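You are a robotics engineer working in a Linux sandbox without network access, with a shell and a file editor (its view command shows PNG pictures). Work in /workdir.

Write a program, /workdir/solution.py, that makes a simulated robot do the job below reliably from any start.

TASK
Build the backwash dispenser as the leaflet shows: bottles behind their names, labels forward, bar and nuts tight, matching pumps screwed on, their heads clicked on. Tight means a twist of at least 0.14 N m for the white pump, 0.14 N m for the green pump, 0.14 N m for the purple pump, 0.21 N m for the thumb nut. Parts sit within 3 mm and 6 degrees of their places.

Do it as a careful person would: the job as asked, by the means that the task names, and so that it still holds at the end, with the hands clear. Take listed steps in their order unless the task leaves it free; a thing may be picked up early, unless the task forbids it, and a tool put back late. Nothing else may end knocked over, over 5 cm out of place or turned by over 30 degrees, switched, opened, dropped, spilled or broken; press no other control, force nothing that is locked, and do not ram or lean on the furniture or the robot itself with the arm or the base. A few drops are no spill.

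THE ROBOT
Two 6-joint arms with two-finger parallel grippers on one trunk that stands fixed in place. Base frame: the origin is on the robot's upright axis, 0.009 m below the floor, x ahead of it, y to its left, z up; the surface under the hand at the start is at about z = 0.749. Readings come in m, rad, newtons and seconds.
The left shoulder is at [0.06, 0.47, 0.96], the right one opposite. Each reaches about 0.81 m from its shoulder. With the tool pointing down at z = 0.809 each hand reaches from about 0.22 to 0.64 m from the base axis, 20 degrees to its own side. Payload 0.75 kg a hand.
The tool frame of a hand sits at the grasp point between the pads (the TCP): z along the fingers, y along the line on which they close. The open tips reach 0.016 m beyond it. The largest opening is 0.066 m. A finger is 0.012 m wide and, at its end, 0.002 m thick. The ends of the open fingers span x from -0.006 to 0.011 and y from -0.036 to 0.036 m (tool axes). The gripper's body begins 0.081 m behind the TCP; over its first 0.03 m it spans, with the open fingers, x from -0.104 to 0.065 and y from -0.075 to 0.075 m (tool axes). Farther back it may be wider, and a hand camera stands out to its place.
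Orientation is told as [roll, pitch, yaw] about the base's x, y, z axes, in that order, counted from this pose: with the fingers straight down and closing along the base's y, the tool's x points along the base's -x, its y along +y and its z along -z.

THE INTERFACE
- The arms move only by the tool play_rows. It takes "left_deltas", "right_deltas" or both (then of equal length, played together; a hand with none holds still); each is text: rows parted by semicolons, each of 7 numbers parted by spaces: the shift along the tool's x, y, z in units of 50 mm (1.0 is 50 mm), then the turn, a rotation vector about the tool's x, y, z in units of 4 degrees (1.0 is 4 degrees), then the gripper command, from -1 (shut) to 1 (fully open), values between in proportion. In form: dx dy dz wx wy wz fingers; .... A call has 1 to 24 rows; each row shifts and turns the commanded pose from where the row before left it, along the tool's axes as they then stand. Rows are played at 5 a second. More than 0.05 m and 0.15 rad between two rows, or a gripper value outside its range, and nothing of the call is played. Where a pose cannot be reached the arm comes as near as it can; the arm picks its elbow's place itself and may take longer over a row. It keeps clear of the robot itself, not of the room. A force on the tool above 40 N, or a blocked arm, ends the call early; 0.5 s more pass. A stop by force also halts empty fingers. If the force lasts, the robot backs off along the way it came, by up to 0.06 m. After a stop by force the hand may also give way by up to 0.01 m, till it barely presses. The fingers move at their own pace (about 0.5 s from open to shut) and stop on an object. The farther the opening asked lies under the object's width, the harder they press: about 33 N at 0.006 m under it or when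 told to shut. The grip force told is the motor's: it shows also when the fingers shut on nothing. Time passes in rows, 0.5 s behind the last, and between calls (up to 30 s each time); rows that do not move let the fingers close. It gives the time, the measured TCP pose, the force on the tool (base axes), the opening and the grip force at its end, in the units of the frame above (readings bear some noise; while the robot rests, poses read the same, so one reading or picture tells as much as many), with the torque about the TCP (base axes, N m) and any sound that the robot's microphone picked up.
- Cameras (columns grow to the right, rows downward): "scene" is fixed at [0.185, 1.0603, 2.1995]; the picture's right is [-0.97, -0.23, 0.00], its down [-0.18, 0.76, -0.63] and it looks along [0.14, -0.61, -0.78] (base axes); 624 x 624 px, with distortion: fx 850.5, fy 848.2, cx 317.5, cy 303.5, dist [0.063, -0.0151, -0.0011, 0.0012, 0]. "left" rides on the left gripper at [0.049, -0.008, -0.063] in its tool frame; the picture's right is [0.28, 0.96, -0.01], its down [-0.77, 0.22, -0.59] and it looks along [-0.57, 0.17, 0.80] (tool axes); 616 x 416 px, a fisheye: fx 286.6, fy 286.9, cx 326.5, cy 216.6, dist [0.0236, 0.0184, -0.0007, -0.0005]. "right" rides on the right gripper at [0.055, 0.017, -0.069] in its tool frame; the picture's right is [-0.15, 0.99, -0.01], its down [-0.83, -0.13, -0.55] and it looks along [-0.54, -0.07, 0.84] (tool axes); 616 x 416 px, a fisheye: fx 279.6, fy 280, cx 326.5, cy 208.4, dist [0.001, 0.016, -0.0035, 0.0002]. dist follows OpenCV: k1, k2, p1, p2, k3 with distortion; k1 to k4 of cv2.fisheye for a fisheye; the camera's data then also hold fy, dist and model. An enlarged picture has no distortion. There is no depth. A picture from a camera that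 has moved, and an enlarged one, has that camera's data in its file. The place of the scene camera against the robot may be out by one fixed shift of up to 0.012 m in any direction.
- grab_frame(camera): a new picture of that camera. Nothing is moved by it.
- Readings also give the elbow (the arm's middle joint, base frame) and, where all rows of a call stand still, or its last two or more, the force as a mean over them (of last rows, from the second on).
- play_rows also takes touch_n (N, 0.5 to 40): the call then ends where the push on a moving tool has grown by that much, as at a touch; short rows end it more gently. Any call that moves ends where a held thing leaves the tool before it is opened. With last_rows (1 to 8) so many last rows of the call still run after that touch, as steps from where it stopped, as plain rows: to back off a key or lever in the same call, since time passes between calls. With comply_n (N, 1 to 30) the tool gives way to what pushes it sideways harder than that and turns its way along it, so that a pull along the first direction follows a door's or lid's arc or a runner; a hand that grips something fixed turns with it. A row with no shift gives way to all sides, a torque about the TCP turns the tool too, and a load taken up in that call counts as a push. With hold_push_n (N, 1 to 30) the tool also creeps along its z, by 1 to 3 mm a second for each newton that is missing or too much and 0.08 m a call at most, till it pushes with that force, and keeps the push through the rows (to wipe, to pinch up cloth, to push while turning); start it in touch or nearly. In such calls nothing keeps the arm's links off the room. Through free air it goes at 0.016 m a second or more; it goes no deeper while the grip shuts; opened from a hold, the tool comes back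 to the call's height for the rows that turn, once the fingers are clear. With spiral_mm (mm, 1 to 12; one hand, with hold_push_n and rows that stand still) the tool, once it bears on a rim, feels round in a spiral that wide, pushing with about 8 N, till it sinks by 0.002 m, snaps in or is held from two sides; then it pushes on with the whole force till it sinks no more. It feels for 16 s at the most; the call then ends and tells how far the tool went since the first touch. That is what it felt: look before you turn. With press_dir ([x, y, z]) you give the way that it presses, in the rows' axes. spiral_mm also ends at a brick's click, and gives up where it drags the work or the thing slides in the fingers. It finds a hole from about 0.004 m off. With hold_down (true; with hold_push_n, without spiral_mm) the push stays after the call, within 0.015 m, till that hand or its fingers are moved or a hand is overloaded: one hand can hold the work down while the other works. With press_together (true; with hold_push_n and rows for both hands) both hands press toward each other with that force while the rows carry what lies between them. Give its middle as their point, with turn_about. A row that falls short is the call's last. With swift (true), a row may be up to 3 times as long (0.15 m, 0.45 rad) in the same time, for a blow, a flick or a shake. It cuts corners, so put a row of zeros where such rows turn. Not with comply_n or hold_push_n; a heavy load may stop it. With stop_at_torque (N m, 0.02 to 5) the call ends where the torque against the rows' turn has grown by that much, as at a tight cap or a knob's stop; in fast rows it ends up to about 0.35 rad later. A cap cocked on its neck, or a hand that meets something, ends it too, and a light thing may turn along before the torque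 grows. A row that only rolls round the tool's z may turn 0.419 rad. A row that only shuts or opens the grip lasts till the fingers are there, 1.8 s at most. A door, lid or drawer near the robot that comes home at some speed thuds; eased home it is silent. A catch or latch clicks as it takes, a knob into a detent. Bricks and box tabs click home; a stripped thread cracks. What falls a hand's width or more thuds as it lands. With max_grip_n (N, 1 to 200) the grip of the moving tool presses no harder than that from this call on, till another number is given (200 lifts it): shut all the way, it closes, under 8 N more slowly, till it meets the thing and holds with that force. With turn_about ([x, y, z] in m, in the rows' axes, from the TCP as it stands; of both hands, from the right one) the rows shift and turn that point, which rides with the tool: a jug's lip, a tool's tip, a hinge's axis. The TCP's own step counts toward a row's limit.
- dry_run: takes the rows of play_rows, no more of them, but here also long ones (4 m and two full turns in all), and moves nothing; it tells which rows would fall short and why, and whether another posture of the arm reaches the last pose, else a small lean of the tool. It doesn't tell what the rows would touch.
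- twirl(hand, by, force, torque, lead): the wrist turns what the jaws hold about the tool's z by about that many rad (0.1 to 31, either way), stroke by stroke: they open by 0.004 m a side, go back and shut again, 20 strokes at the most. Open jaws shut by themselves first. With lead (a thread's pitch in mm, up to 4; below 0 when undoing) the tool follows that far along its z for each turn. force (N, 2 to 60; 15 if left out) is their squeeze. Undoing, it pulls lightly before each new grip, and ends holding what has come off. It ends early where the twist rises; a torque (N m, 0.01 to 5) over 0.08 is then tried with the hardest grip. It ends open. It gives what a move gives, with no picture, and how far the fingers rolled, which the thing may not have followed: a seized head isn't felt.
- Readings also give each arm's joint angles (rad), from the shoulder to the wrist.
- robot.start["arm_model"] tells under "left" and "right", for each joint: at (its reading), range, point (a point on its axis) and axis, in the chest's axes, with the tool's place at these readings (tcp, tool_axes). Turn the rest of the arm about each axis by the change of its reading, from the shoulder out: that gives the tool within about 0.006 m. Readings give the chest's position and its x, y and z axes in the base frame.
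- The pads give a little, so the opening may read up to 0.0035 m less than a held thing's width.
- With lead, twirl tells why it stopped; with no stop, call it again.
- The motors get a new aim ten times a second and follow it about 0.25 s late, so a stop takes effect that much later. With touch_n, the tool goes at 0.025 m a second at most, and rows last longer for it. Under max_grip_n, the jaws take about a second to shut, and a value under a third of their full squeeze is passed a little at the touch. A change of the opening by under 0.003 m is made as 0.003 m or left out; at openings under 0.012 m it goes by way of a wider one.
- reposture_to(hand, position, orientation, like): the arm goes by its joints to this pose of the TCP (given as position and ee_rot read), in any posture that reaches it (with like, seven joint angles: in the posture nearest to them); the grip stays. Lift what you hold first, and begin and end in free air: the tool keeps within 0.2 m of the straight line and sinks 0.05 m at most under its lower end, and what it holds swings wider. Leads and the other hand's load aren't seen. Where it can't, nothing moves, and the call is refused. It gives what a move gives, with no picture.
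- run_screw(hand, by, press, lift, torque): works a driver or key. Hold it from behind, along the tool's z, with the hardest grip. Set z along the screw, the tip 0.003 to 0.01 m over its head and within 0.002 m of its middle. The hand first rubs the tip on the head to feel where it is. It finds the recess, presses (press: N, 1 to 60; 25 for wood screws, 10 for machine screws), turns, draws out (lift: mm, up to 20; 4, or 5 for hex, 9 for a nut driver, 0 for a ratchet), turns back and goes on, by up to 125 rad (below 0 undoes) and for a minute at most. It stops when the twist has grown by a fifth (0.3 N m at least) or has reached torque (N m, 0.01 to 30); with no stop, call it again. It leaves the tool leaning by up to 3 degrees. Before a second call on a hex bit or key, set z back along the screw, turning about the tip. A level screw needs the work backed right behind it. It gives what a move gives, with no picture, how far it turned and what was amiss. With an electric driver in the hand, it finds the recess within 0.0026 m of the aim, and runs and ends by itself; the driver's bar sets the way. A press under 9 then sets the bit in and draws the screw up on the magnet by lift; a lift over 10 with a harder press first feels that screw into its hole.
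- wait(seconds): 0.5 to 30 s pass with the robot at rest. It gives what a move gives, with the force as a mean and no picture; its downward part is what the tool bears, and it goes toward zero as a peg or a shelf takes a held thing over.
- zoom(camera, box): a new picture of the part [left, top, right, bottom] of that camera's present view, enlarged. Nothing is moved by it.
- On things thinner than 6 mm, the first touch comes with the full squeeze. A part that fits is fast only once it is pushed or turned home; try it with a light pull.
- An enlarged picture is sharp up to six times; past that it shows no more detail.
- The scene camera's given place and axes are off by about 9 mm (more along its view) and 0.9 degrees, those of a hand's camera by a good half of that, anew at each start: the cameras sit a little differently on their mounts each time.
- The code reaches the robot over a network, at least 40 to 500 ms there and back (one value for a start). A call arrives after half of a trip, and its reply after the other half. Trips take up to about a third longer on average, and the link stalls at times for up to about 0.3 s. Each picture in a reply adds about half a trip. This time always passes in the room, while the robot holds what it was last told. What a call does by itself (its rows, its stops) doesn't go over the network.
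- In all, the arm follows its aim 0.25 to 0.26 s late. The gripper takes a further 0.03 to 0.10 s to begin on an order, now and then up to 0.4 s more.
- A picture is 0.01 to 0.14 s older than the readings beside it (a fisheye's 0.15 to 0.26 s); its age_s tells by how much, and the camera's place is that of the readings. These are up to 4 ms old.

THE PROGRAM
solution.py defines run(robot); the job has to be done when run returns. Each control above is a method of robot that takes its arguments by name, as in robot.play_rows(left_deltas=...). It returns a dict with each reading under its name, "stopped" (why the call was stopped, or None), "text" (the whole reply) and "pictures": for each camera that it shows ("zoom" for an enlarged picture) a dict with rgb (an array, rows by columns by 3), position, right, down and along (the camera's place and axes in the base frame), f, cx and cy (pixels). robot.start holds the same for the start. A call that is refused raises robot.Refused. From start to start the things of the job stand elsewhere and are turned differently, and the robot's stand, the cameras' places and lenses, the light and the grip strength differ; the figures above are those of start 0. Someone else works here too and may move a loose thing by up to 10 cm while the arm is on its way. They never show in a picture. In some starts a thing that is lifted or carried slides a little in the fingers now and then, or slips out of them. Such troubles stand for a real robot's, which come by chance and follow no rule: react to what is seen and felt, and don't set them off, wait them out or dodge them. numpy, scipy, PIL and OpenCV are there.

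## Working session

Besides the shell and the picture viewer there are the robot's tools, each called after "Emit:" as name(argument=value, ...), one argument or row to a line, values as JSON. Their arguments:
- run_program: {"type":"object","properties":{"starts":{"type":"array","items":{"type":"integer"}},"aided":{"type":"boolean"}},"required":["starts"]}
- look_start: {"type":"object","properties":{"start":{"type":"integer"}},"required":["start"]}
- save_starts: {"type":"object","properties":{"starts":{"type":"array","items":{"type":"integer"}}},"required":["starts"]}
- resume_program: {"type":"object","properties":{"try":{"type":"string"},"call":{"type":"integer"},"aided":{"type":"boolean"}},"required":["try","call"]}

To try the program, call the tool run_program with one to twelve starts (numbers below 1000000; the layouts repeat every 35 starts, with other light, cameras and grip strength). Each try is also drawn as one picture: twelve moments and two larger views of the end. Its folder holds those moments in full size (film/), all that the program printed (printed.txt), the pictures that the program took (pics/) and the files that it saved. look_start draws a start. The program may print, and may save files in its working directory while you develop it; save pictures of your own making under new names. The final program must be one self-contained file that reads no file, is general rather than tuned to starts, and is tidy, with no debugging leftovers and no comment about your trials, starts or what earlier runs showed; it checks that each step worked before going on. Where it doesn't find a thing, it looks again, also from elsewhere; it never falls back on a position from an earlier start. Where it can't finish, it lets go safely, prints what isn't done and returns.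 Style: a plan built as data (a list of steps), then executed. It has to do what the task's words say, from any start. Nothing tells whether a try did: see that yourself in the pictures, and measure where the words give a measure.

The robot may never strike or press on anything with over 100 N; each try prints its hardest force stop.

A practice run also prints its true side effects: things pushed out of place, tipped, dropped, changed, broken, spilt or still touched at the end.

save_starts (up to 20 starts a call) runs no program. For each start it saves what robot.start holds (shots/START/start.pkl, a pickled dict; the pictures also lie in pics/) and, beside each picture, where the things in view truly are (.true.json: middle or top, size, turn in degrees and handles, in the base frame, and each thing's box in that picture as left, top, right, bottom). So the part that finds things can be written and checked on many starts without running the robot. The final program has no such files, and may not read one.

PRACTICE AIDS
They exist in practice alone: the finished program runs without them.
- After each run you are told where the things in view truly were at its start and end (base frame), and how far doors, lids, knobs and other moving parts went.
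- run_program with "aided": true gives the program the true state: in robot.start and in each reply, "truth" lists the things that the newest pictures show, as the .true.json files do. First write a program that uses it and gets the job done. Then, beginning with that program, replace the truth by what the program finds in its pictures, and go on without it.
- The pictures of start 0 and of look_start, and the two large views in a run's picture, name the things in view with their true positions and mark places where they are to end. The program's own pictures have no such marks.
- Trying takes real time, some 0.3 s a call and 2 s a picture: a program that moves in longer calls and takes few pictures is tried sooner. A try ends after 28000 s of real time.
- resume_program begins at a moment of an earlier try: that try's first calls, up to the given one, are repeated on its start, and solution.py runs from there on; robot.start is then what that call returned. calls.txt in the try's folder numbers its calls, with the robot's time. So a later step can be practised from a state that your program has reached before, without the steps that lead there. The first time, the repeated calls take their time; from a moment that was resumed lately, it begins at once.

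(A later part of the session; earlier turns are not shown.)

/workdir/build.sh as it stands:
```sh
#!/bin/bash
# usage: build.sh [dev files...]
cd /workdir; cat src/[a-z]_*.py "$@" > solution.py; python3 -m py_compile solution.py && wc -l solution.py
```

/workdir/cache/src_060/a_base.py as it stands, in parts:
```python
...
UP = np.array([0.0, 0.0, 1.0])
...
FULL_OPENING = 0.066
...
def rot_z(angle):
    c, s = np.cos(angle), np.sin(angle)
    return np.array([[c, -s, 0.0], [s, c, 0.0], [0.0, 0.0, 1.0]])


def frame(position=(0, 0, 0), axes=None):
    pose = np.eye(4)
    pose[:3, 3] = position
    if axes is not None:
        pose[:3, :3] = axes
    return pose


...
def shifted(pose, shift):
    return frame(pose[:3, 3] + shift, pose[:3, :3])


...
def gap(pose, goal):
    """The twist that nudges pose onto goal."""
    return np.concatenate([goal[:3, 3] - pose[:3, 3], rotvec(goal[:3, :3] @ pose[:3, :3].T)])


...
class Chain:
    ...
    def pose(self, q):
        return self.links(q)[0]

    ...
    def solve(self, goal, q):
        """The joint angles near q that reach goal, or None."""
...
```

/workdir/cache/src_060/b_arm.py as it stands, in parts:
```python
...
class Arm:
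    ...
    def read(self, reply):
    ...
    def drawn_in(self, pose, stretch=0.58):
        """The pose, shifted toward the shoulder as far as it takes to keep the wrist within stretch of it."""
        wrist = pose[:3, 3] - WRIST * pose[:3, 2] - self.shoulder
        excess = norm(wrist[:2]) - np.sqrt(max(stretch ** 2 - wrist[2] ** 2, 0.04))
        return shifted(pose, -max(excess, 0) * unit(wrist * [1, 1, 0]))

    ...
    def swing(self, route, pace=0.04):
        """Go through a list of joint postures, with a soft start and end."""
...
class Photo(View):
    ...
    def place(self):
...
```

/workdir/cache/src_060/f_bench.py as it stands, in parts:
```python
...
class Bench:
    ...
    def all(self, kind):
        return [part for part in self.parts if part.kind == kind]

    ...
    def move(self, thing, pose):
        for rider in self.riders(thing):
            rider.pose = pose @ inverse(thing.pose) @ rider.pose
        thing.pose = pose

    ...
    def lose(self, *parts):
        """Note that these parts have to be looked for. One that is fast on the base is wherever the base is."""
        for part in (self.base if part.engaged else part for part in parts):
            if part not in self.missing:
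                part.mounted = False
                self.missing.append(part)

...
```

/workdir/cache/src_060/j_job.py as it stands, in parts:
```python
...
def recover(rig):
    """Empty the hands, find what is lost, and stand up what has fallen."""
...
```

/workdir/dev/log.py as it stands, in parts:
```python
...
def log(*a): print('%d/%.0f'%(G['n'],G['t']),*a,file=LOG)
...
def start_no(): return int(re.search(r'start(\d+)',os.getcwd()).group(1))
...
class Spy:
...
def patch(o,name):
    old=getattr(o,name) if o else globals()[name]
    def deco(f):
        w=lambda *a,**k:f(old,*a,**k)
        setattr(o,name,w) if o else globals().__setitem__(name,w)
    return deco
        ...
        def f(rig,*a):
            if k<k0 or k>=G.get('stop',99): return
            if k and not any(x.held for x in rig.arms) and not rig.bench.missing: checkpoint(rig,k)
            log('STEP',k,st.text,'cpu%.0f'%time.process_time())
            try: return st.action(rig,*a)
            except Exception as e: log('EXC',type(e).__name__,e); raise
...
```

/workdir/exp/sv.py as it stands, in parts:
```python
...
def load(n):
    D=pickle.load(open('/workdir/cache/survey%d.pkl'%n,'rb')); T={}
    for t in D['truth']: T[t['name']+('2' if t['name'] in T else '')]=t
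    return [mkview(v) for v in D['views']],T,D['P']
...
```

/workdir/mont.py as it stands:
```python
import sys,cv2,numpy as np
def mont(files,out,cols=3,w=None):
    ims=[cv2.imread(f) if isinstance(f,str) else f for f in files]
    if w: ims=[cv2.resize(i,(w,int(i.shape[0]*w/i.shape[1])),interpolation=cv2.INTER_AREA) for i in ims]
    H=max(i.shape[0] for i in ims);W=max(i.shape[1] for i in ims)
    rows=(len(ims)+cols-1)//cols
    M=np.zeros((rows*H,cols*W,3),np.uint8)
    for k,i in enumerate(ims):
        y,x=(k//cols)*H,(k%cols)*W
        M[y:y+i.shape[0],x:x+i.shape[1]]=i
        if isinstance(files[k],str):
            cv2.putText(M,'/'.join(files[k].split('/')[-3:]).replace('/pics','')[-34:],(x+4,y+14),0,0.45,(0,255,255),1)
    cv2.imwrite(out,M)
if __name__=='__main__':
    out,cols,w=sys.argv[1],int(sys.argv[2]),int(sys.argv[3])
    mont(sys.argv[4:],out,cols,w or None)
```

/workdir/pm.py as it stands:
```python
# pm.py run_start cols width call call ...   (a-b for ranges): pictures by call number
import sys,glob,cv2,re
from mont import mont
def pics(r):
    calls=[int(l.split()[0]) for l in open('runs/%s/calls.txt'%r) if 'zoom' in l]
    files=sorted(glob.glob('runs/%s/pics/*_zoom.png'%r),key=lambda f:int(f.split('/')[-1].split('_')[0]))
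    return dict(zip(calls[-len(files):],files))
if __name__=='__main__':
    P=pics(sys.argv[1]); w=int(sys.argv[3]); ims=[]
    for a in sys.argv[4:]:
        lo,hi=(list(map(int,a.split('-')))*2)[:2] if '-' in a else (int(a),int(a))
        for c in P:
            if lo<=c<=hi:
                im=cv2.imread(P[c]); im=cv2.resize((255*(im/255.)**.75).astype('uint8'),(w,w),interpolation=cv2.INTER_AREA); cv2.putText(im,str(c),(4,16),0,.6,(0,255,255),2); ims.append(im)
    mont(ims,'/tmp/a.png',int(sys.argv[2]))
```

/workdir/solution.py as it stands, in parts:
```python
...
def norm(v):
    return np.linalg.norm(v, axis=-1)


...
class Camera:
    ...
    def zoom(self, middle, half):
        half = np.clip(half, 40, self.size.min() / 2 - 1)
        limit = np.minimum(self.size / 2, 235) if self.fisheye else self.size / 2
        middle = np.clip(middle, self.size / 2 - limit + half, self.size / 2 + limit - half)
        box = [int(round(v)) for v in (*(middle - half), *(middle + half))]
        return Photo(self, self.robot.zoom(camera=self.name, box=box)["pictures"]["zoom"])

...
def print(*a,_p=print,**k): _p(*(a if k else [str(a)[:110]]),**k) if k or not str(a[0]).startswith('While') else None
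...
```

View /tmp/a.png

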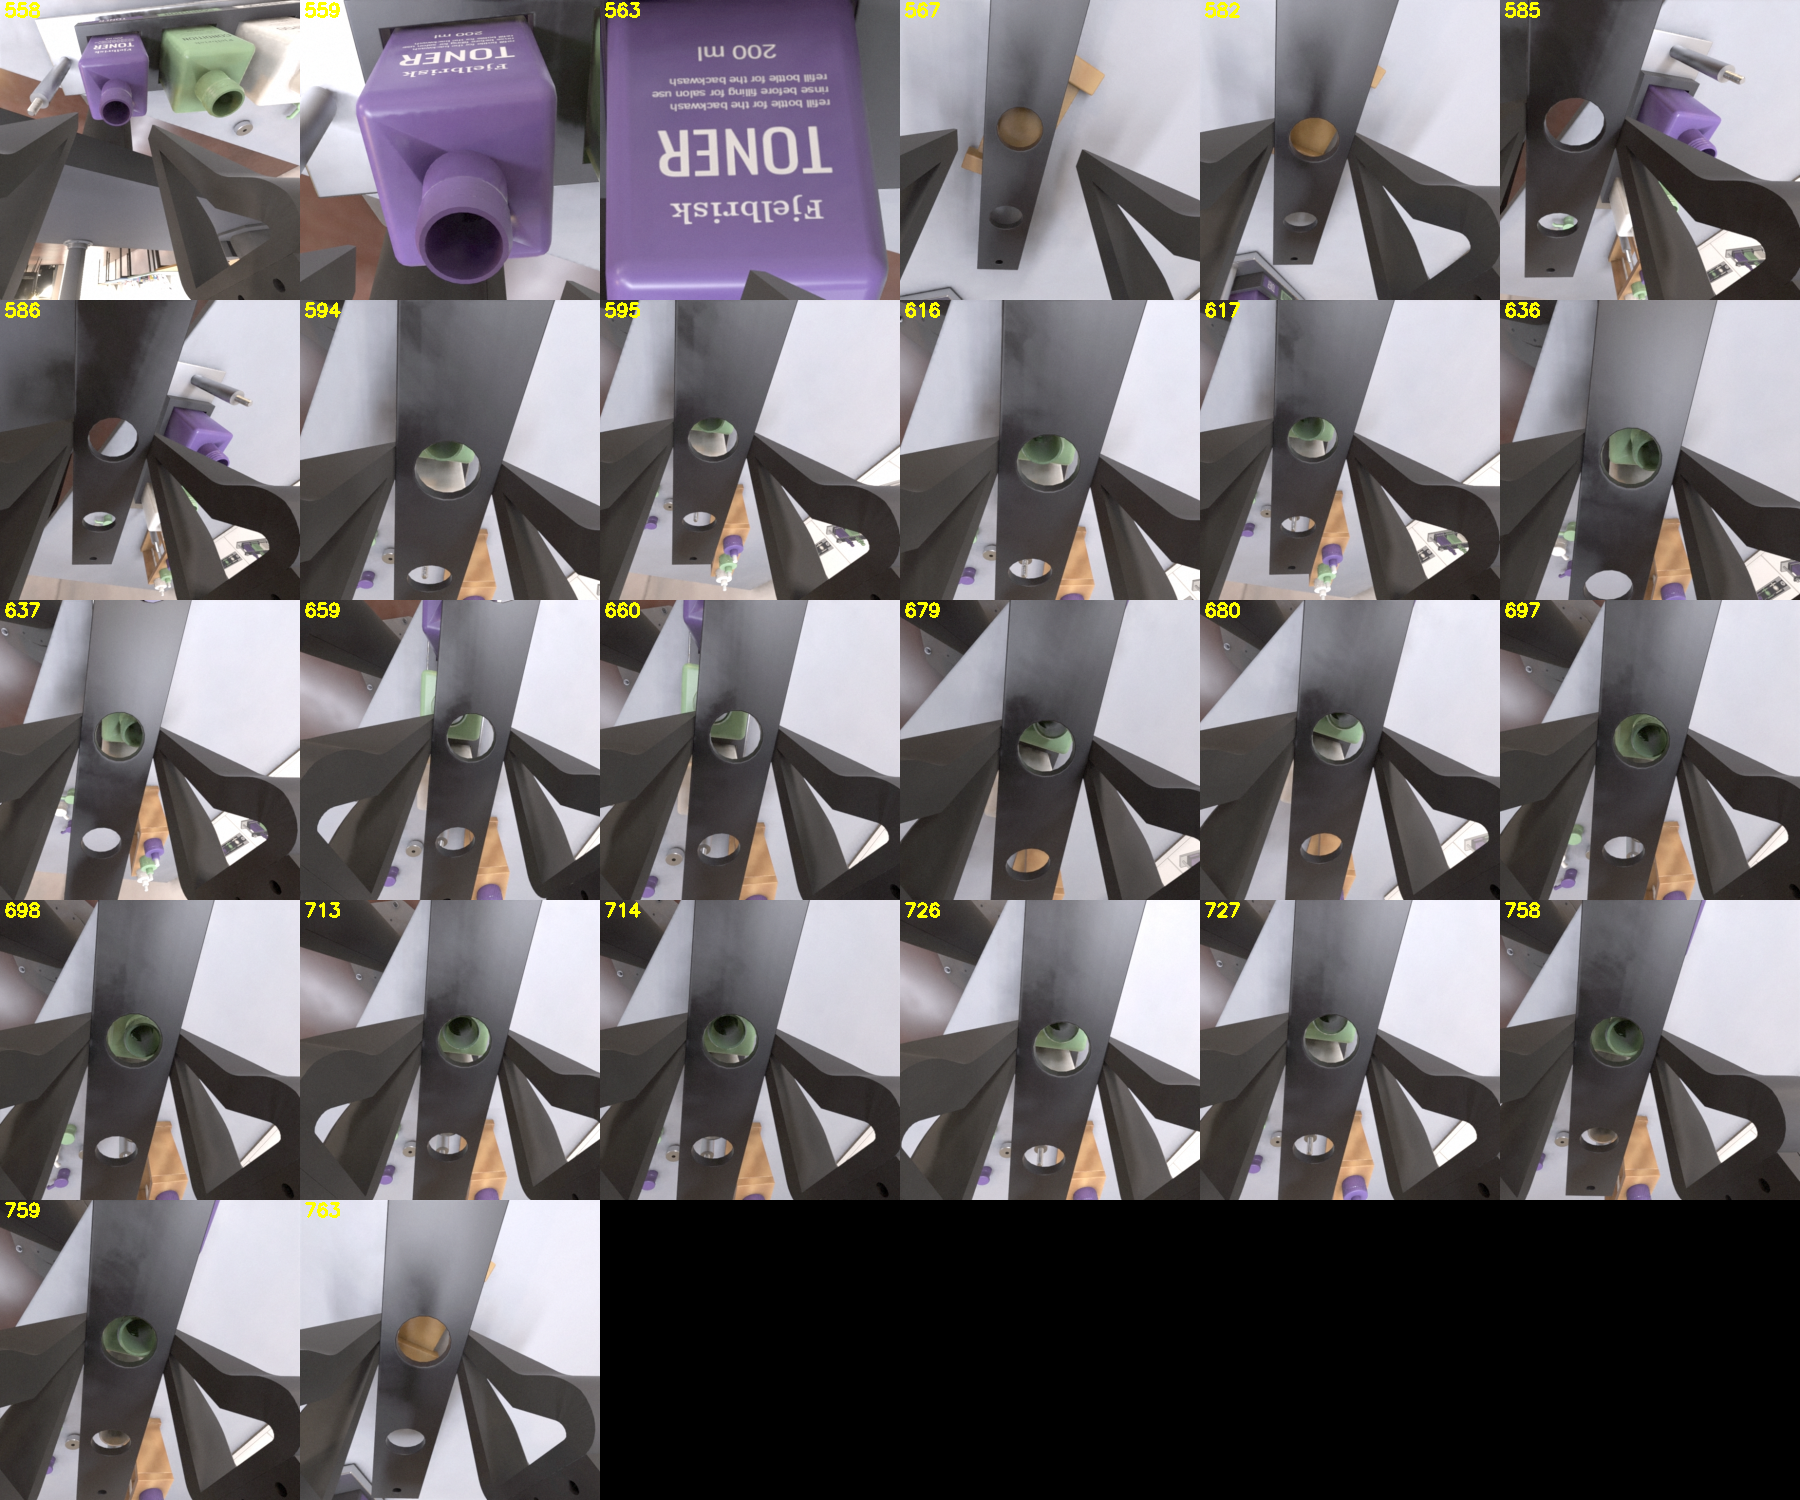

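```bash
cd /workdir && cat exp/bar.py; python3 exp/bar.py 057 058 061 | cut -c1-200; grep -v play_rows runs/060_start158/calls.txt | awk '$1>400 && $1<1250{printf "%s%s ",$1,($4=="zoom"?"":$4)}'
```

```text
import re,glob,sys,numpy as np
def nums(s): return [float(x) for x in re.findall(r'-?\d+\.?\d*',s)]
for r in sys.argv[1:]:
  for f in sorted(glob.glob('runs/%s_start*/log.txt'%r)):
    L=open(f).read().split('\n'); on=False; out=[]; pos=None
    for l in L:
        if 'STEP 7' in l: on=True
        if 'STEP 8' in l: break
        if not on: continue
        if re.search(r'fit#\d+ bar',l):
            m=re.findall(r'\[([^\]]*)\]',l); pos=np.array(nums(m[1]))
        if 'pick bar' in l: out.append('|'+l.split('pick bar ')[1][0]+' '+re.search(r'lean (\S+)',l).group(1)+' '+re.search(r'r (\S+) to',l).group(1)); first=True
        if 'grasp' in l and pos is not None:
            p=np.array(nums(re.findall(r'\[([^\]]*)\]',l)[0])); out.append('off%d'%np.linalg.norm((p-pos)[:2]))
        m=re.search(r'lower m(2\d|3\d)\.\d (.*) F',l)
        if m: out.append('h'+m.group(2).split()[-1].split('/')[1])
        if 'first touch' in l: out.append('f%d'%round(-1e3*nums(l.split('touch:')[1])[2]))
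        if 'seated bar' in l: out.append('OK' if 'True' in l else 'NO')
        if 'EXC' in l: out.append('EXC')
        if 'JOG' in l: out.append('JOG')
    if out: print(f.split('/')[1].replace('start',''),' '.join(out)[:150])
057_130 |l 0.5 0.43->0.64 off3 h10.8 NO JOG NO OK OK
057_131 |l 0.0 0.36->0.57 off4 h4.6 OK OK
057_132 |l 0.2 0.48->0.58 off0 h9.0 NO JOG NO OK OK
057_133 |l 0.0 0.47->0.57 off67 h8.1 OK OK
057_134 |l 0.3 0.36->0.57 off2 EXC |l 0.2 0.36->0.57 off3 h0.5 OK OK
057_135 |l 0.2 0.34->0.55 off1 h20.5 f20 OK OK
057_136 |l 0.1 0.38->0.55 off2 h4.7 OK OK
057_137 |l 0.2 0.41->0.60 off69 h7.7 OK OK
057_138 |l 0.1 0.42->0.57 off68 h4.6 OK OK
057_139 |l 0.3 0.39->0.57 off4 h-0.1 OK OK
057_140 |l 0.0 0.42->0.56 off67 h4.2 OK OK
057_141 |l 0.2 0.49->0.57 off3 h26.5 h27.7 f19 NO JOG NO OK OK
058_142 |l 0.3 0.46->0.59 off1 h-0.1 OK OK
058_143 |l 0.3 0.49->0.58 off0 h0.4 OK OK
058_144 |l 0.1 0.28->0.58 off67 h4.6 NO JOG NO OK OK
058_145 |l 0.1 0.40->0.59 off67 h13.5 NO JOG NO NO JOG NO NO JOG NO NO EXC NO |r 0.1 0.53->0.53 off2 h5.4 OK OK
058_146 |l 0.1 0.28->0.60 off67 h3.9 OK OK
058_147 |l 0.0 0.23->0.45 off73 |l 0.2 0.45->0.56 off2 h0.4 OK OK
058_148 |l 0.6 0.40->0.66 EXC |l 0.6 0.47->0.66 off2 h25.3 h0.3 OK OK
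058_149 |l 0.1 0.39->0.59 off68 h3.2 OK OK
058_150 |l 0.2 0.40->0.58 off0 h22.7 h22.6 f6 f4 OK OK
058_151 |l 0.0 0.38->0.58 off67 h8.0 OK OK
058_152 |l 0.0 0.38->0.53 off3 h4.7 OK OK
058_153 |l 0.1 0.50->0.59 off67 h3.5 OK OK
061_154 |l 0.0 0.26->0.54 off4 h6.4 OK OK
061_157 |l 0.3 0.39->0.59 off0 h-0.5 OK OK
061_158 |l 0.0 0.34->0.57 off67 h4.0 OK OK
061_162 |l 0.4 0.37->0.62 EXC |l 0.3 0.38->0.62 off3 h0.1 OK OK
410 413 414 420 421 443 444 446 451 470 475 476 483 484 503 504 531wait 535 536 548 549 572 573 591 592 609 610 624 625 642 643 648 660 663 665 667 669 674 676 678 680 683 684 685 686 687 688 692 693 696 697 703 704 707 709 711 713 715 719 721 723 725 728 729 730 731 732 733 736 738 743 744 750 752 754 756 760 762 764 766 769 770 771 772 773 774 778 782 788 789 791 796 801 802 806 808 810 812 816 818 820 822 825 826 827 828 829 830 833 835 840 841 844 845 848 849 856 876 878 879 888 889 914 915 918 919 923 940 943 944 952 953 973 974 1003 1004 1005 1006 1015 1031 1034 1035 1039 1040 1058 1063 1140 1141 1142 1144 1150 1166 1171 1172 1176 1177 1201 1208 
```

```bash
cd /workdir && python3 pm.py 060_start158 7 260 451-535 549 573 592 610 625 643 692-704 841-919
```

```text
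(no output)
```

View /tmp/a.png

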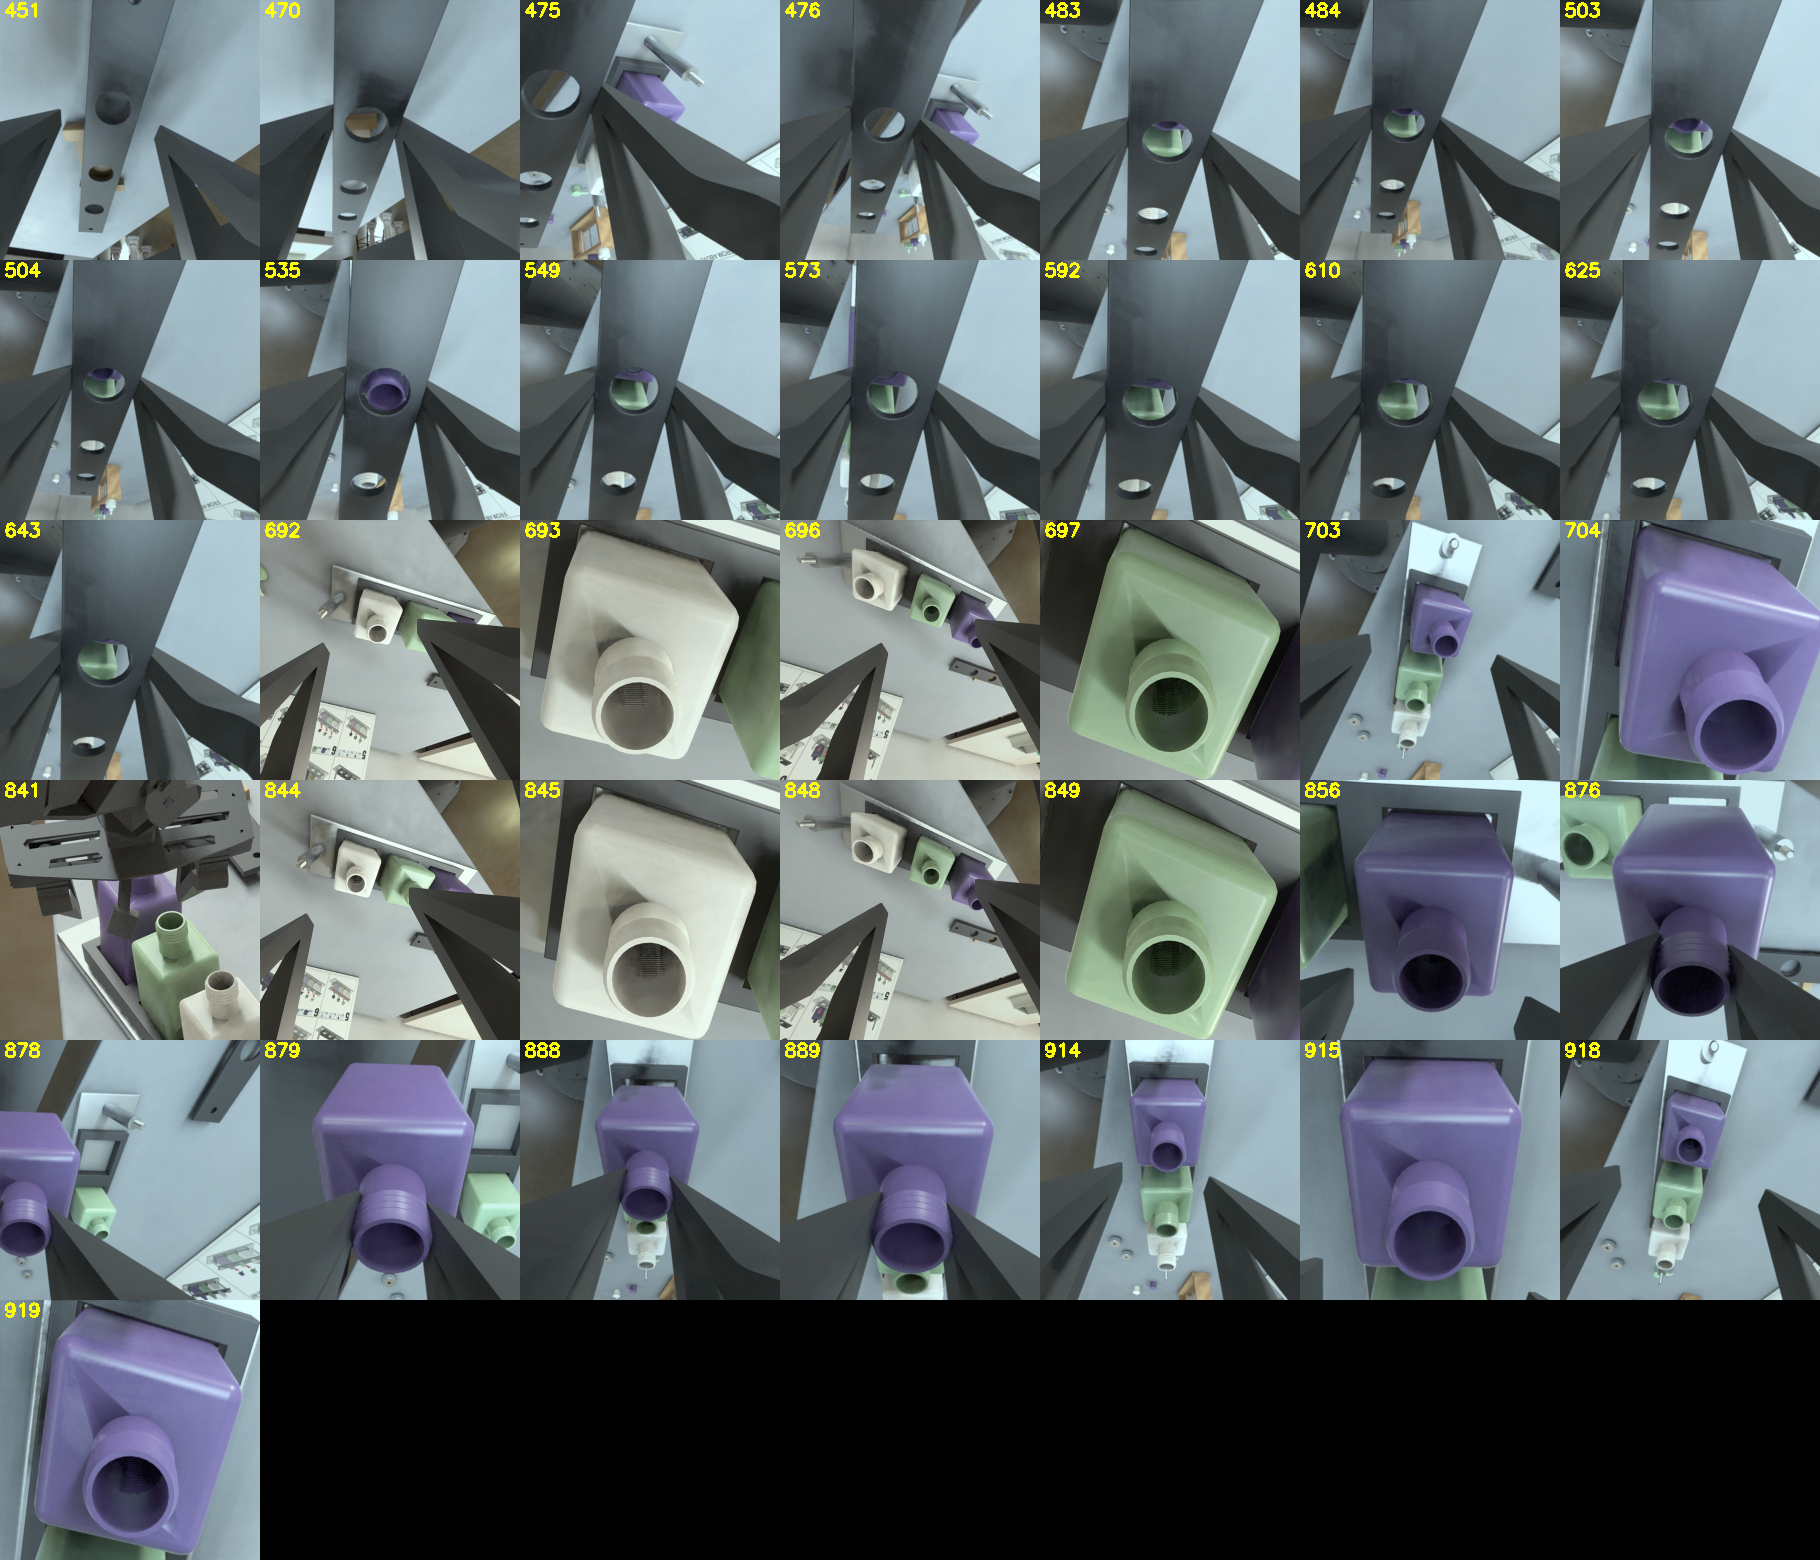

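```bash
cd /workdir && cat > dev/peek.py <<'E'
import numpy as np, cv2
def run(robot):
    print({k:robot.start[k] for k in ('left_position','left_ee_rot','left_contact_force','stopped')}); print([l for l in robot.start['text'].split('\n') if not l.startswith(('left','right','chest','t:'))])
    a=robot.grab_frame(camera='left'); T=robot.grab_frame(camera='scene'); P=T['pictures']['scene']; T=T['truth']; T=T['things'] if isinstance(T,dict) else T
    for t in T:
        if t['name'].split()[-1] in ('bar','base','bottle'): print(t['name'][:8],t['centre'],t['yaw'],t['tilt'],t['foot_top_z'],t['size'])
    c=np.array([t for t in T if 'base' in t['name']][0]['centre'])+[0,0,.05]-P['position']
    x,y=P['cx']+P['f']*(c@P['right'])/(c@P['along']),P['cy']+P['f']*(c@P['down'])/(c@P['along']); h=P['f']*.17/np.linalg.norm(c)
    z=robot.zoom(camera='scene',box=[int(x-h),int(y-h),int(x+h),int(y+h)])['pictures']['zoom']['rgb']
    b=robot.zoom(camera='left',box=[170,110,430,370])['pictures']['zoom']['rgb']
    cv2.imwrite('peek.jpg',(255*(np.hstack([cv2.resize(np.uint8(i),(700,700)) for i in (z,b)])[...,::-1]/255.)**.7).astype(np.uint8))
E
cp dev/peek.py solution.py; sed -n '594,636p' runs/060_start154/calls.txt | awk '{printf "%s:%s:%s ",$1,$2,substr($4,1,1)}'; echo;  sed -n '483,536p' runs/060_start158/calls.txt | awk '{printf "%s:%s:%s ",$1,$2,substr($4,1,1)}'
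```

```text
594:958.3:z 595:958.7:z 596:960.6:p 597:961.8:p 598:962.9:p 599:963.9:p 600:964.8:p 601:965.8:p 602:966.8:p 603:967.9:p 604:968.8:p 605:969.8:p 606:970.8:p 607:971.9:p 608:972.8:p 609:974.0:p 610:974.9:p 611:975.8:p 612:976.8:p 613:977.9:p 614:978.9:p 615:980.6:p 616:980.9:z 617:981.2:z 618:983.0:p 619:984.4:p 620:985.7:p 621:986.9:p 622:987.8:p 623:988.7:p 624:989.7:p 625:990.6:p 626:991.8:p 627:992.8:p 628:993.7:p 629:994.9:p 630:995.8:p 631:1006.9:p 632:1008.7:w 633:1026.6:p 634:1043.6:p 635:1045.3:p 636:1045.5:z 
483:678.4:z 484:678.8:z 485:680.3:p 486:681.4:p 487:682.2:p 488:683.3:p 489:684.4:p 490:685.5:p 491:686.4:p 492:687.4:p 493:688.5:p 494:689.6:p 495:690.6:p 496:691.7:p 497:692.8:p 498:693.9:p 499:695.0:p 500:696.0:p 501:696.9:p 502:698.6:p 503:698.8:z 504:699.0:z 505:700.6:p 506:702.1:p 507:703.4:p 508:704.6:p 509:705.7:p 510:706.8:p 511:707.7:p 512:708.8:p 513:709.8:p 514:710.7:p 515:711.8:p 516:712.9:p 517:713.8:p 518:714.6:p 519:715.7:p 520:716.8:p 521:717.9:p 522:718.7:p 523:719.8:p 524:720.7:p 525:721.6:p 526:722.4:p 527:723.5:p 528:724.4:p 529:725.5:p 530:739.2:p 531:740.9:w 532:758.1:p 533:775.4:p 534:777.1:p 535:777.3:z 536:777.5:z 
```

Emit:
resume_program(
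  try="060_start154",
  call=614,
  aided=true,
)

```text
start 154: the program ran to its end; ended at 980 s after 4 calls; force stops 0; side effects: bw bar is still touched; picture: runs/062_start154/film.png
truly, at the start (base frame, m): dispenser base middle [0.459, 0.113, 0.801], turned 178.0 degrees; white shampoo bottle middle [0.431, 0.386, 0.8], turned -101.0 degrees; green conditioner bottle middle [0.451, 0.468, 0.8], turned -46.0 degrees; purple toner bottle middle [0.545, 0.229, 0.8], turned -84.0 degrees; locking bar middle [0.305, 0.401, 0.757], turned 99.0 degrees; white pump middle [0.563, -0.214, 0.816], turned 2.0 degrees; white pump head middle [0.454, -0.037, 0.753], turned -95.0 degrees; green pump middle [0.53, -0.165, 0.816], turned 96.0 degrees; green pump head middle [0.358, -0.184, 0.753], turned -64.0 degrees; purple pump middle [0.496, -0.116, 0.816], turned -173.0 degrees; purple pump head middle [0.411, -0.284, 0.753], turned -19.0 degrees; thumb nut middle [0.321, -0.16, 0.75], turned -59.0 degrees; thumb nut middle [0.411, -0.141, 0.75], turned 115.0 degrees; pump stand middle [0.53, -0.165, 0.791], turned -56.0 degrees; bar rest middle [0.308, 0.402, 0.748], turned -97.0 degrees; leaflet middle [0.791, 0.072, 0.878], turned -76.0 degrees
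truly, at the end (base frame, m): dispenser base middle [0.331, 0.032, 0.801], turned 121.0 degrees; white shampoo bottle middle [0.369, -0.031, 0.811], turned 121.0 degrees; green conditioner bottle middle [0.331, 0.03, 0.811], turned 121.0 degrees; purple toner bottle middle [0.293, 0.093, 0.811], turned 121.0 degrees; locking bar middle [0.331, 0.032, 0.87], turned 121.0 degrees; white pump middle [0.563, -0.214, 0.816], turned 2.0 degrees; white pump head middle [0.375, -0.233, 0.753], turned 53.0 degrees; green pump middle [0.53, -0.165, 0.816], turned 96.0 degrees; green pump head middle [0.358, -0.184, 0.753], turned -64.0 degrees; purple pump middle [0.496, -0.116, 0.816], turned -173.0 degrees; purple pump head middle [0.411, -0.284, 0.753], turned -19.0 degrees; thumb nut middle [0.291, -0.152, 0.75], turned -75.0 degrees; thumb nut middle [0.416, -0.202, 0.75], turned 145.0 degrees; pump stand middle [0.53, -0.165, 0.791], turned -56.0 degrees
{'left_position': [0.3333, 0.0353, 0.8828], 'left_ee_rot': [-0.089, 0.028, -0.967], 'left_contact_force': [6.7, -7.6, 12.6], 'stopped': None}
[]
dispense [0.331, 0.032, 0.801] 121.0 0 [0.743, 0.859] [0.299, 0.081, 0.117]
white sh [0.369, -0.031, 0.811] 121.0 0 [0.754, 0.868] [0.05, 0.05, 0.114]
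green co [0.331, 0.03, 0.811] 121.0 1 [0.754, 0.869] [0.05, 0.05, 0.114]
purple t [0.293, 0.093, 0.811] 121.0 0 [0.754, 0.868] [0.05, 0.05, 0.114]
locking  [0.331, 0.032, 0.87] 121.0 3 [0.86, 0.881] [0.293, 0.041, 0.006]
```

Emit:
resume_program(
  try="060_start158",
  call=501,
  aided=true,
)

```text
start 158: the program ran to its end; ended at 698 s after 4 calls; force stops 0; side effects: bw bar is still touched; picture: runs/063_start158/film.png
truly, at the start (base frame, m): dispenser base middle [0.481, -0.073, 0.793], turned 164.0 degrees; white shampoo bottle middle [0.622, 0.25, 0.792], turned -111.0 degrees; green conditioner bottle middle [0.535, 0.328, 0.792], turned -12.0 degrees; purple toner bottle middle [0.492, 0.142, 0.792], turned -70.0 degrees; locking bar middle [0.347, 0.284, 0.751], turned -68.0 degrees; white pump middle [0.569, -0.323, 0.807], turned 78.0 degrees; white pump head middle [0.438, -0.489, 0.747], turned 24.0 degrees; green pump middle [0.597, -0.435, 0.807], turned -126.0 degrees; green pump head middle [0.436, -0.239, 0.747], turned 120.0 degrees; purple pump middle [0.583, -0.379, 0.807], turned 102.0 degrees; purple pump head middle [0.46, -0.419, 0.747], turned -117.0 degrees; thumb nut middle [0.305, -0.234, 0.744], turned 77.0 degrees; thumb nut middle [0.343, -0.278, 0.744], turned -37.0 degrees; bar rest middle [0.352, 0.281, 0.743], turned -56.0 degrees; pump stand middle [0.583, -0.379, 0.784], turned -76.0 degrees; leaflet middle [0.782, -0.009, 0.867], turned -76.0 degrees
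truly, at the end (base frame, m): dispenser base middle [0.329, -0.023, 0.793], turned 114.0 degrees; white shampoo bottle middle [0.357, -0.086, 0.803], turned 114.0 degrees; green conditioner bottle middle [0.329, -0.024, 0.803], turned 114.0 degrees; purple toner bottle middle [0.301, 0.039, 0.803], turned 114.0 degrees; locking bar middle [0.329, -0.024, 0.86], turned 114.0 degrees; white pump middle [0.569, -0.323, 0.807], turned 78.0 degrees; white pump head middle [0.438, -0.489, 0.747], turned 24.0 degrees; green pump middle [0.597, -0.435, 0.807], turned -126.0 degrees; green pump head middle [0.436, -0.239, 0.747], turned 120.0 degrees; purple pump middle [0.583, -0.379, 0.807], turned 102.0 degrees; purple pump head middle [0.46, -0.419, 0.747], turned -117.0 degrees; thumb nut middle [0.305, -0.234, 0.744], turned 77.0 degrees; thumb nut middle [0.343, -0.278, 0.744], turned -37.0 degrees; bar rest middle [0.352, 0.281, 0.743], turned -56.0 degrees
{'left_position': [0.3008, 0.0366, 0.8695], 'left_ee_rot': [0.002, -0.003, -1.142], 'left_contact_force': [2.4, -6.4, 11.9], 'stopped': None}
[]
dispense [0.329, -0.023, 0.793] 114.0 0 [0.737, 0.849] [0.287, 0.078, 0.112]
white sh [0.357, -0.086, 0.803] 114.0 0 [0.748, 0.858] [0.048, 0.048, 0.109]
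green co [0.329, -0.024, 0.803] 114.0 0 [0.748, 0.858] [0.048, 0.048, 0.109]
purple t [0.301, 0.039, 0.803] 114.0 1 [0.748, 0.858] [0.048, 0.048, 0.109]
locking  [0.329, -0.024, 0.86] 114.0 0 [0.857, 0.863] [0.281, 0.039, 0.006]
```

```bash
cd /workdir && python3 mont.py /tmp/a.png 1 1300 runs/062_start154/peek.jpg runs/063_start158/peek.jpg
```

```text
(no output)
```

View /tmp/a.png

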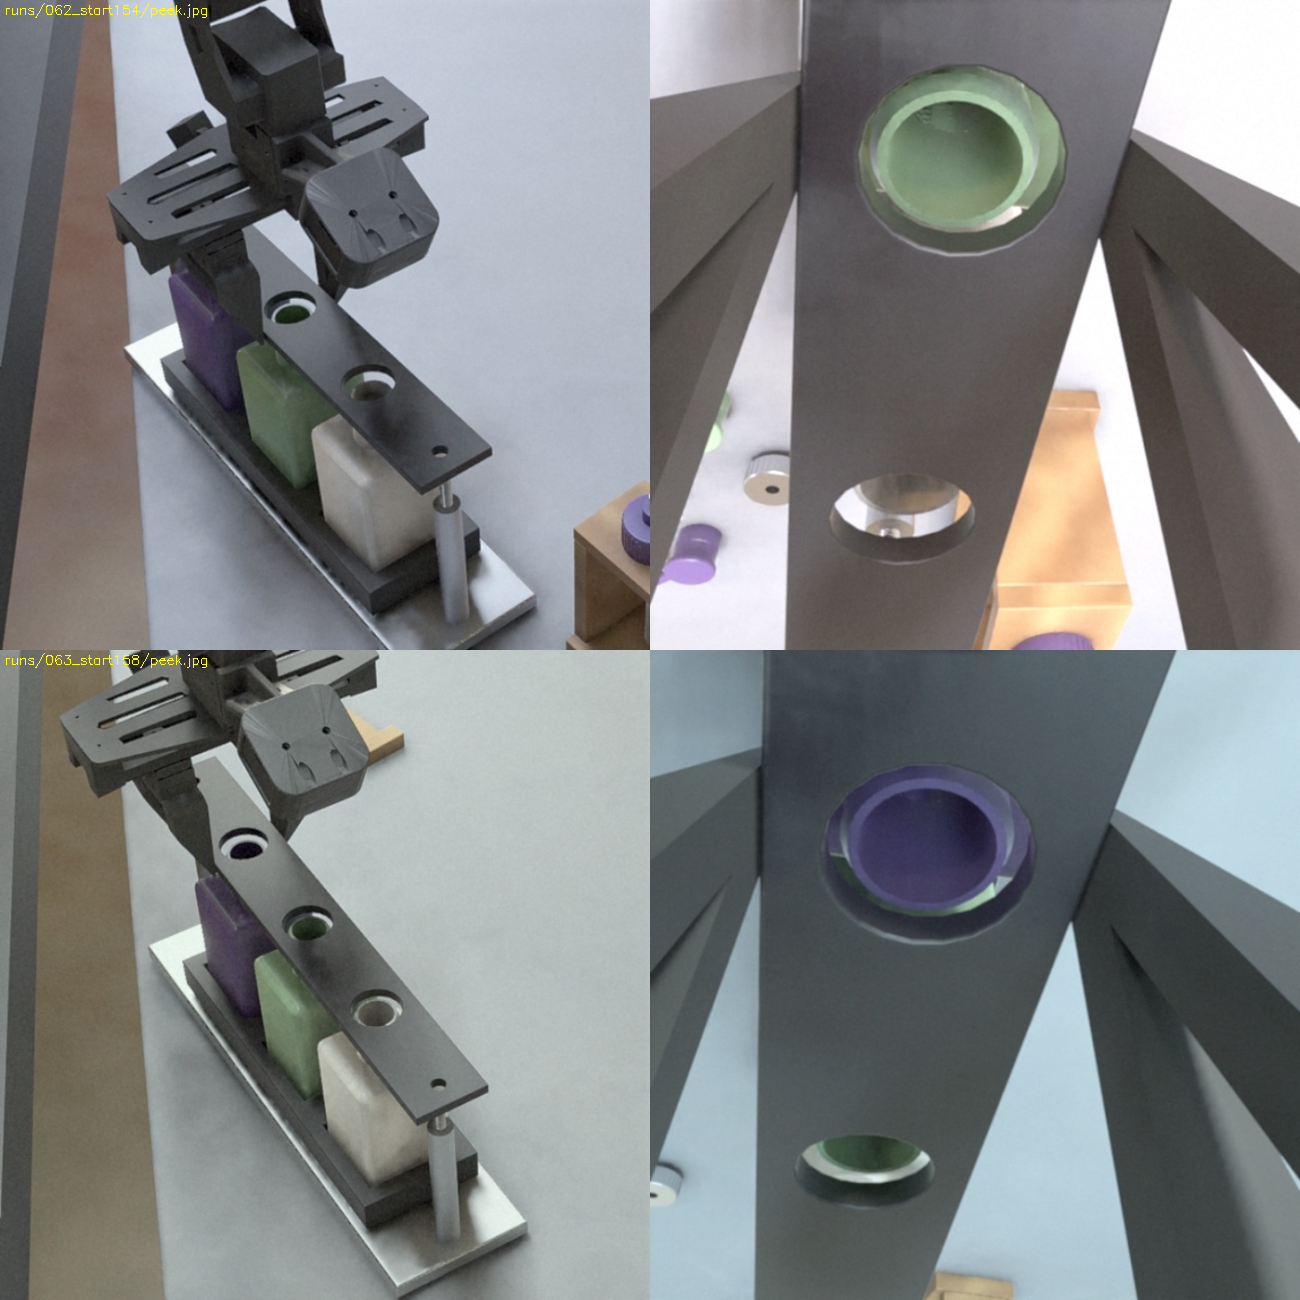

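```bash
cd /workdir && grep -v play_rows runs/060_start162/calls.txt | awk '$1>470 && $1<640{printf "%s%s ",$1,($4=="zoom"?"":$4)}'; echo; grep -v play_rows runs/060_start157/calls.txt | awk '$1>800 && $1<1330{printf "%s%s ",$1,($4=="zoom"?"":$4)}'
```

```text
480 481 483 486 487 490 491 494 495 502 520 523 524 531 532 557wait 561 562 563 564 573 588 590wait 598 600 602 604 609 611 613 615 618 619 620 621 622 623 625 627 630 631 635 637 639 
804 806 808 810 813 814 815 816 817 818 820 822 825 826 833 835 838 839 843 848 853 854 859 864 865 866 873 888 893 897 909 915 917 919 921 926 928 930 932 935 936 937 938 939 940 946 962 966 969 981 987 989 991 993 998 1000 1002 1004 1007 1008 1009 1010 1011 1012 1018 1034 1038 1041 1053 1059 1061 1063 1065 1070 1072 1074 1076 1079 1080 1081 1082 1083 1084 1089 1105 1109 1110 1114 1115 1133 1140 1219 1220 1221 1223 1231 1248 1250 1251 1258 1259 1275 1281 1316 1317 1318 1320 1326 
```

```bash
cd /workdir && python3 pm.py 060_start162 6 260 573 588 625-631; cp /tmp/a.png /tmp/b.png; python3 pm.py 060_start157 6 260 893 966 1038 1109 1114 1133; python3 mont.py /tmp/a.png 1 0 /tmp/b.png /tmp/a.png
```

```text
(no output)
```

View /tmp/a.png

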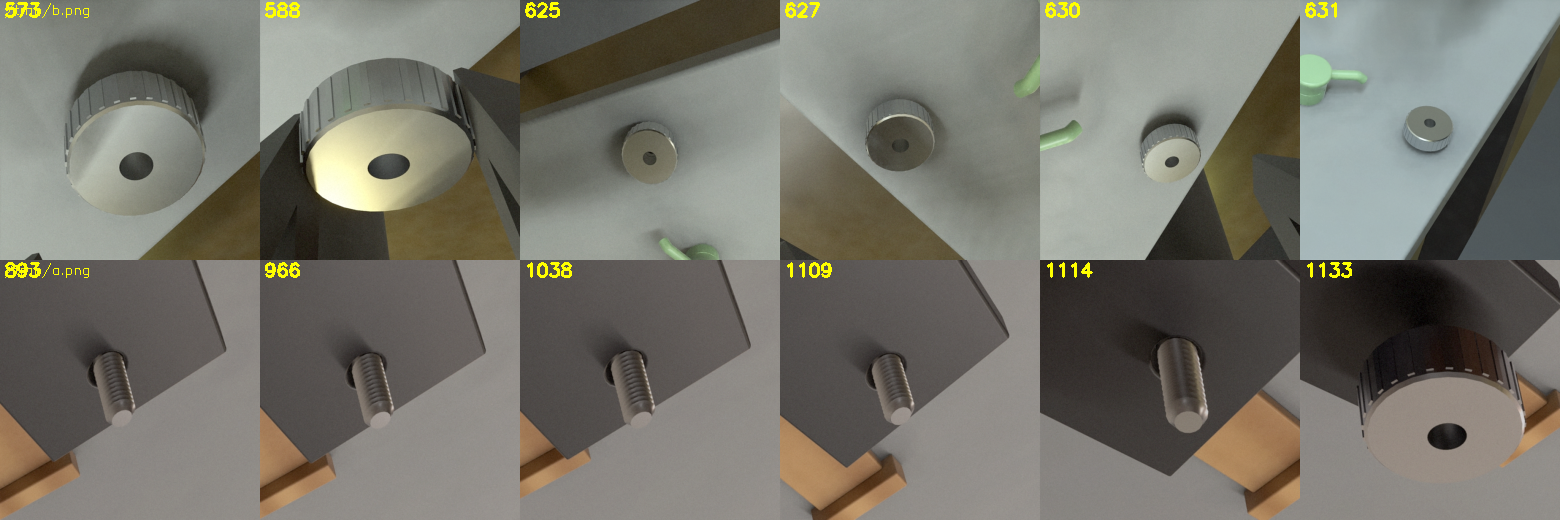

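```bash
cd /workdir && cat > dev/rebuild.py <<'E'

# state of another try of the same start, moved to where things truly are
CFG=eval(open('/workdir/dev/rebuild.cfg').read())
_glob=glob.glob
def fake_glob(p):
    if '/cache/ck/' not in p: return _glob(p)
    c=CFG[start_no()]; l=[l for l in open('/workdir/runs/%s_start%d/log.txt'%(c['run'],start_no())) if 'STEP %d '%c['step'] in l][0]; t=float(l.split()[0].split('/')[1])
    return [min([f for f in _glob(p) if pickle.load(open(f,'rb'))['k']==c['step']],key=lambda f:abs(float(f.split('_')[-1][:-4])-t))]
glob.glob=fake_glob
@patch(Rig,'__init__')
def _(old,rig,robot):
    old(rig,robot); c=CFG[start_no()]; B=rig.bench; G['stop']=c['stop']; robot.grab_frame(camera='scene')
    for a in rig.arms: a.lead=np.zeros(6); a.fingers=2*a.width/FULL_OPENING-1
    for a in rig.arms:
        if norm(gap(a.pose,a.rest)[:3])>.03: a.swing([a.solve(a.drawn_in(shifted(a.pose,UP*max(1.0-a.pose[2,3],0))))]); a.swing([a.solve(a.rest)])
    robot.grab_frame(camera='scene'); T=G['truth']
    def tt(p): return [t for t in T if (p.colour or '') in t['name'] and t['name'].endswith(p.kind)]
    off=np.mean([p.place[:2]-tt(p)[0]['centre'][:2] for p in B.all('pump') if tt(p)],0)
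    def put(p,t): B.move(p,frame([*(t['centre'][:2]+off),p.place[2]],rot_z(np.radians(t['yaw'])))@frame([0,.0112*p.size*(p.kind=='head'),0]))
    put(B.base,tt(B.base)[0]); nuts=[t for t in T if 'nut' in t['name'] and t['centre'][2]<.8]
    for p in B.parts[1:]:
        if p.mounted or p.kind=='pump': continue
        if p.kind=='nut' and nuts: t=min(nuts,key=lambda t:norm(p.place-t['centre'])); nuts.remove(t); put(p,t)
        elif tt(p): put(p,tt(p)[0])
    B.lose(B.base); c.get('hook',lambda rig:0)(rig); recover(rig)
E
cat > dev/rebuild.cfg <<'E'
{162:dict(run='061',step=8,stop=9),154:dict(run='061',step=7,stop=8),158:dict(run='061',step=7,stop=8),157:dict(run='061',step=9,stop=10)}
E
./build.sh dev/log.py dev/rebuild.py
```

```text
2969 solution.py
```

Emit:
resume_program(
  try="060_start162",
  call=590,
  aided=true,
)

```text
start 162: the program ran to its end; ended at 1252 s after 215 calls; force stops 0; side effects: none; picture: runs/064_start162/film.png
truly, at the start (base frame, m): dispenser base middle [0.486, -0.151, 0.801], turned -93.0 degrees; white shampoo bottle middle [0.568, 0.198, 0.799], turned -111.0 degrees; green conditioner bottle middle [0.555, 0.112, 0.799], turned -84.0 degrees; purple toner bottle middle [0.503, 0.285, 0.799], turned 179.0 degrees; locking bar middle [0.356, 0.096, 0.751], turned 82.0 degrees; white pump middle [0.505, -0.498, 0.816], turned 163.0 degrees; white pump head middle [0.403, -0.505, 0.748], turned 85.0 degrees; green pump middle [0.549, -0.449, 0.816], turned -167.0 degrees; green pump head middle [0.309, -0.405, 0.748], turned -61.0 degrees; purple pump middle [0.592, -0.4, 0.816], turned -145.0 degrees; purple pump head middle [0.345, -0.539, 0.748], turned -138.0 degrees; thumb nut middle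 [0.261, -0.241, 0.744], turned -95.0 degrees; thumb nut middle [0.243, -0.396, 0.744], turned -99.0 degrees; bar rest middle [0.355, 0.095, 0.742], turned -106.0 degrees; pump stand middle [0.549, -0.449, 0.789], turned -132.0 degrees
truly, at the end (base frame, m): dispenser base middle [0.379, -0.072, 0.801], turned -36.0 degrees; white shampoo bottle middle [0.314, -0.026, 0.812], turned -36.0 degrees; green conditioner bottle middle [0.379, -0.072, 0.812], turned -36.0 degrees; purple toner bottle middle [0.444, -0.118, 0.812], turned -36.0 degrees; locking bar middle [0.377, -0.072, 0.849], turned -36.0 degrees; white pump middle [0.505, -0.498, 0.816], turned 163.0 degrees; white pump head middle [0.403, -0.505, 0.748], turned 85.0 degrees; green pump middle [0.549, -0.449, 0.816], turned -167.0 degrees; green pump head middle [0.309, -0.405, 0.748], turned -61.0 degrees; purple pump middle [0.592, -0.4, 0.816], turned -145.0 degrees; purple pump head middle [0.345, -0.539, 0.748], turned -138.0 degrees; thumb nut middle [0.261, -0.241, 0.744], turned -95.0 degrees; thumb nut middle [0.497, -0.157, 0.859], turned -130.0 degrees
```

```bash
cd /workdir && cat > dev/rebuild.cfg <<'E'
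{162:dict(run='061',step=8,stop=9,hook=lambda rig:[(rig.bench.move(n,shifted(n.pose,[.004,.008,.03])),rig.bench.lose(n)) for n in rig.bench.all('nut') if n.place[1]<-.35]),154:dict(run='061',step=7,stop=8),158:dict(run='061',step=7,stop=8),157:dict(run='061',step=9,stop=10)}
E
W=170 N=8 ./lg 064 162 0 3000 'STEP|EXC|search|pick|nut'
```

```text
742 fit#2 nut 0.73 [0.5 -1.6 0. 0. 0. -0.] [238.9 -403.4 735.6] y-114.0 t0.0 T[239 -404 744] y-114 t0
742 fit#3 nut 0.68 [-0.2 -1.8 -0.6 0. 0. 0.] [260.1 -240.7 735.4] y-95.0 t0.0 T[261 -241 744] y-95 t0
742 STEP 8 screw thumb nut 1 tight cpu3
742 EXC Setback the fingers can't get at the nut
768 fit#11 nut 0.75 [-0. -0. -0. 0. 0. 0.] [238.8 -403.5 735.6] y-114.0 t0.0 T[239 -404 744] y-114 t0
768 fit#12 nut 0.72 [-0.3 0.2 0.2 0. 0. 0.] [259.8 -240.5 735.6] y-95.0 t0.0 T[261 -241 744] y-95 t0
768 STEP 8 screw thumb nut 1 tight cpu6
768 EXC Setback the fingers can't get at the nut
```

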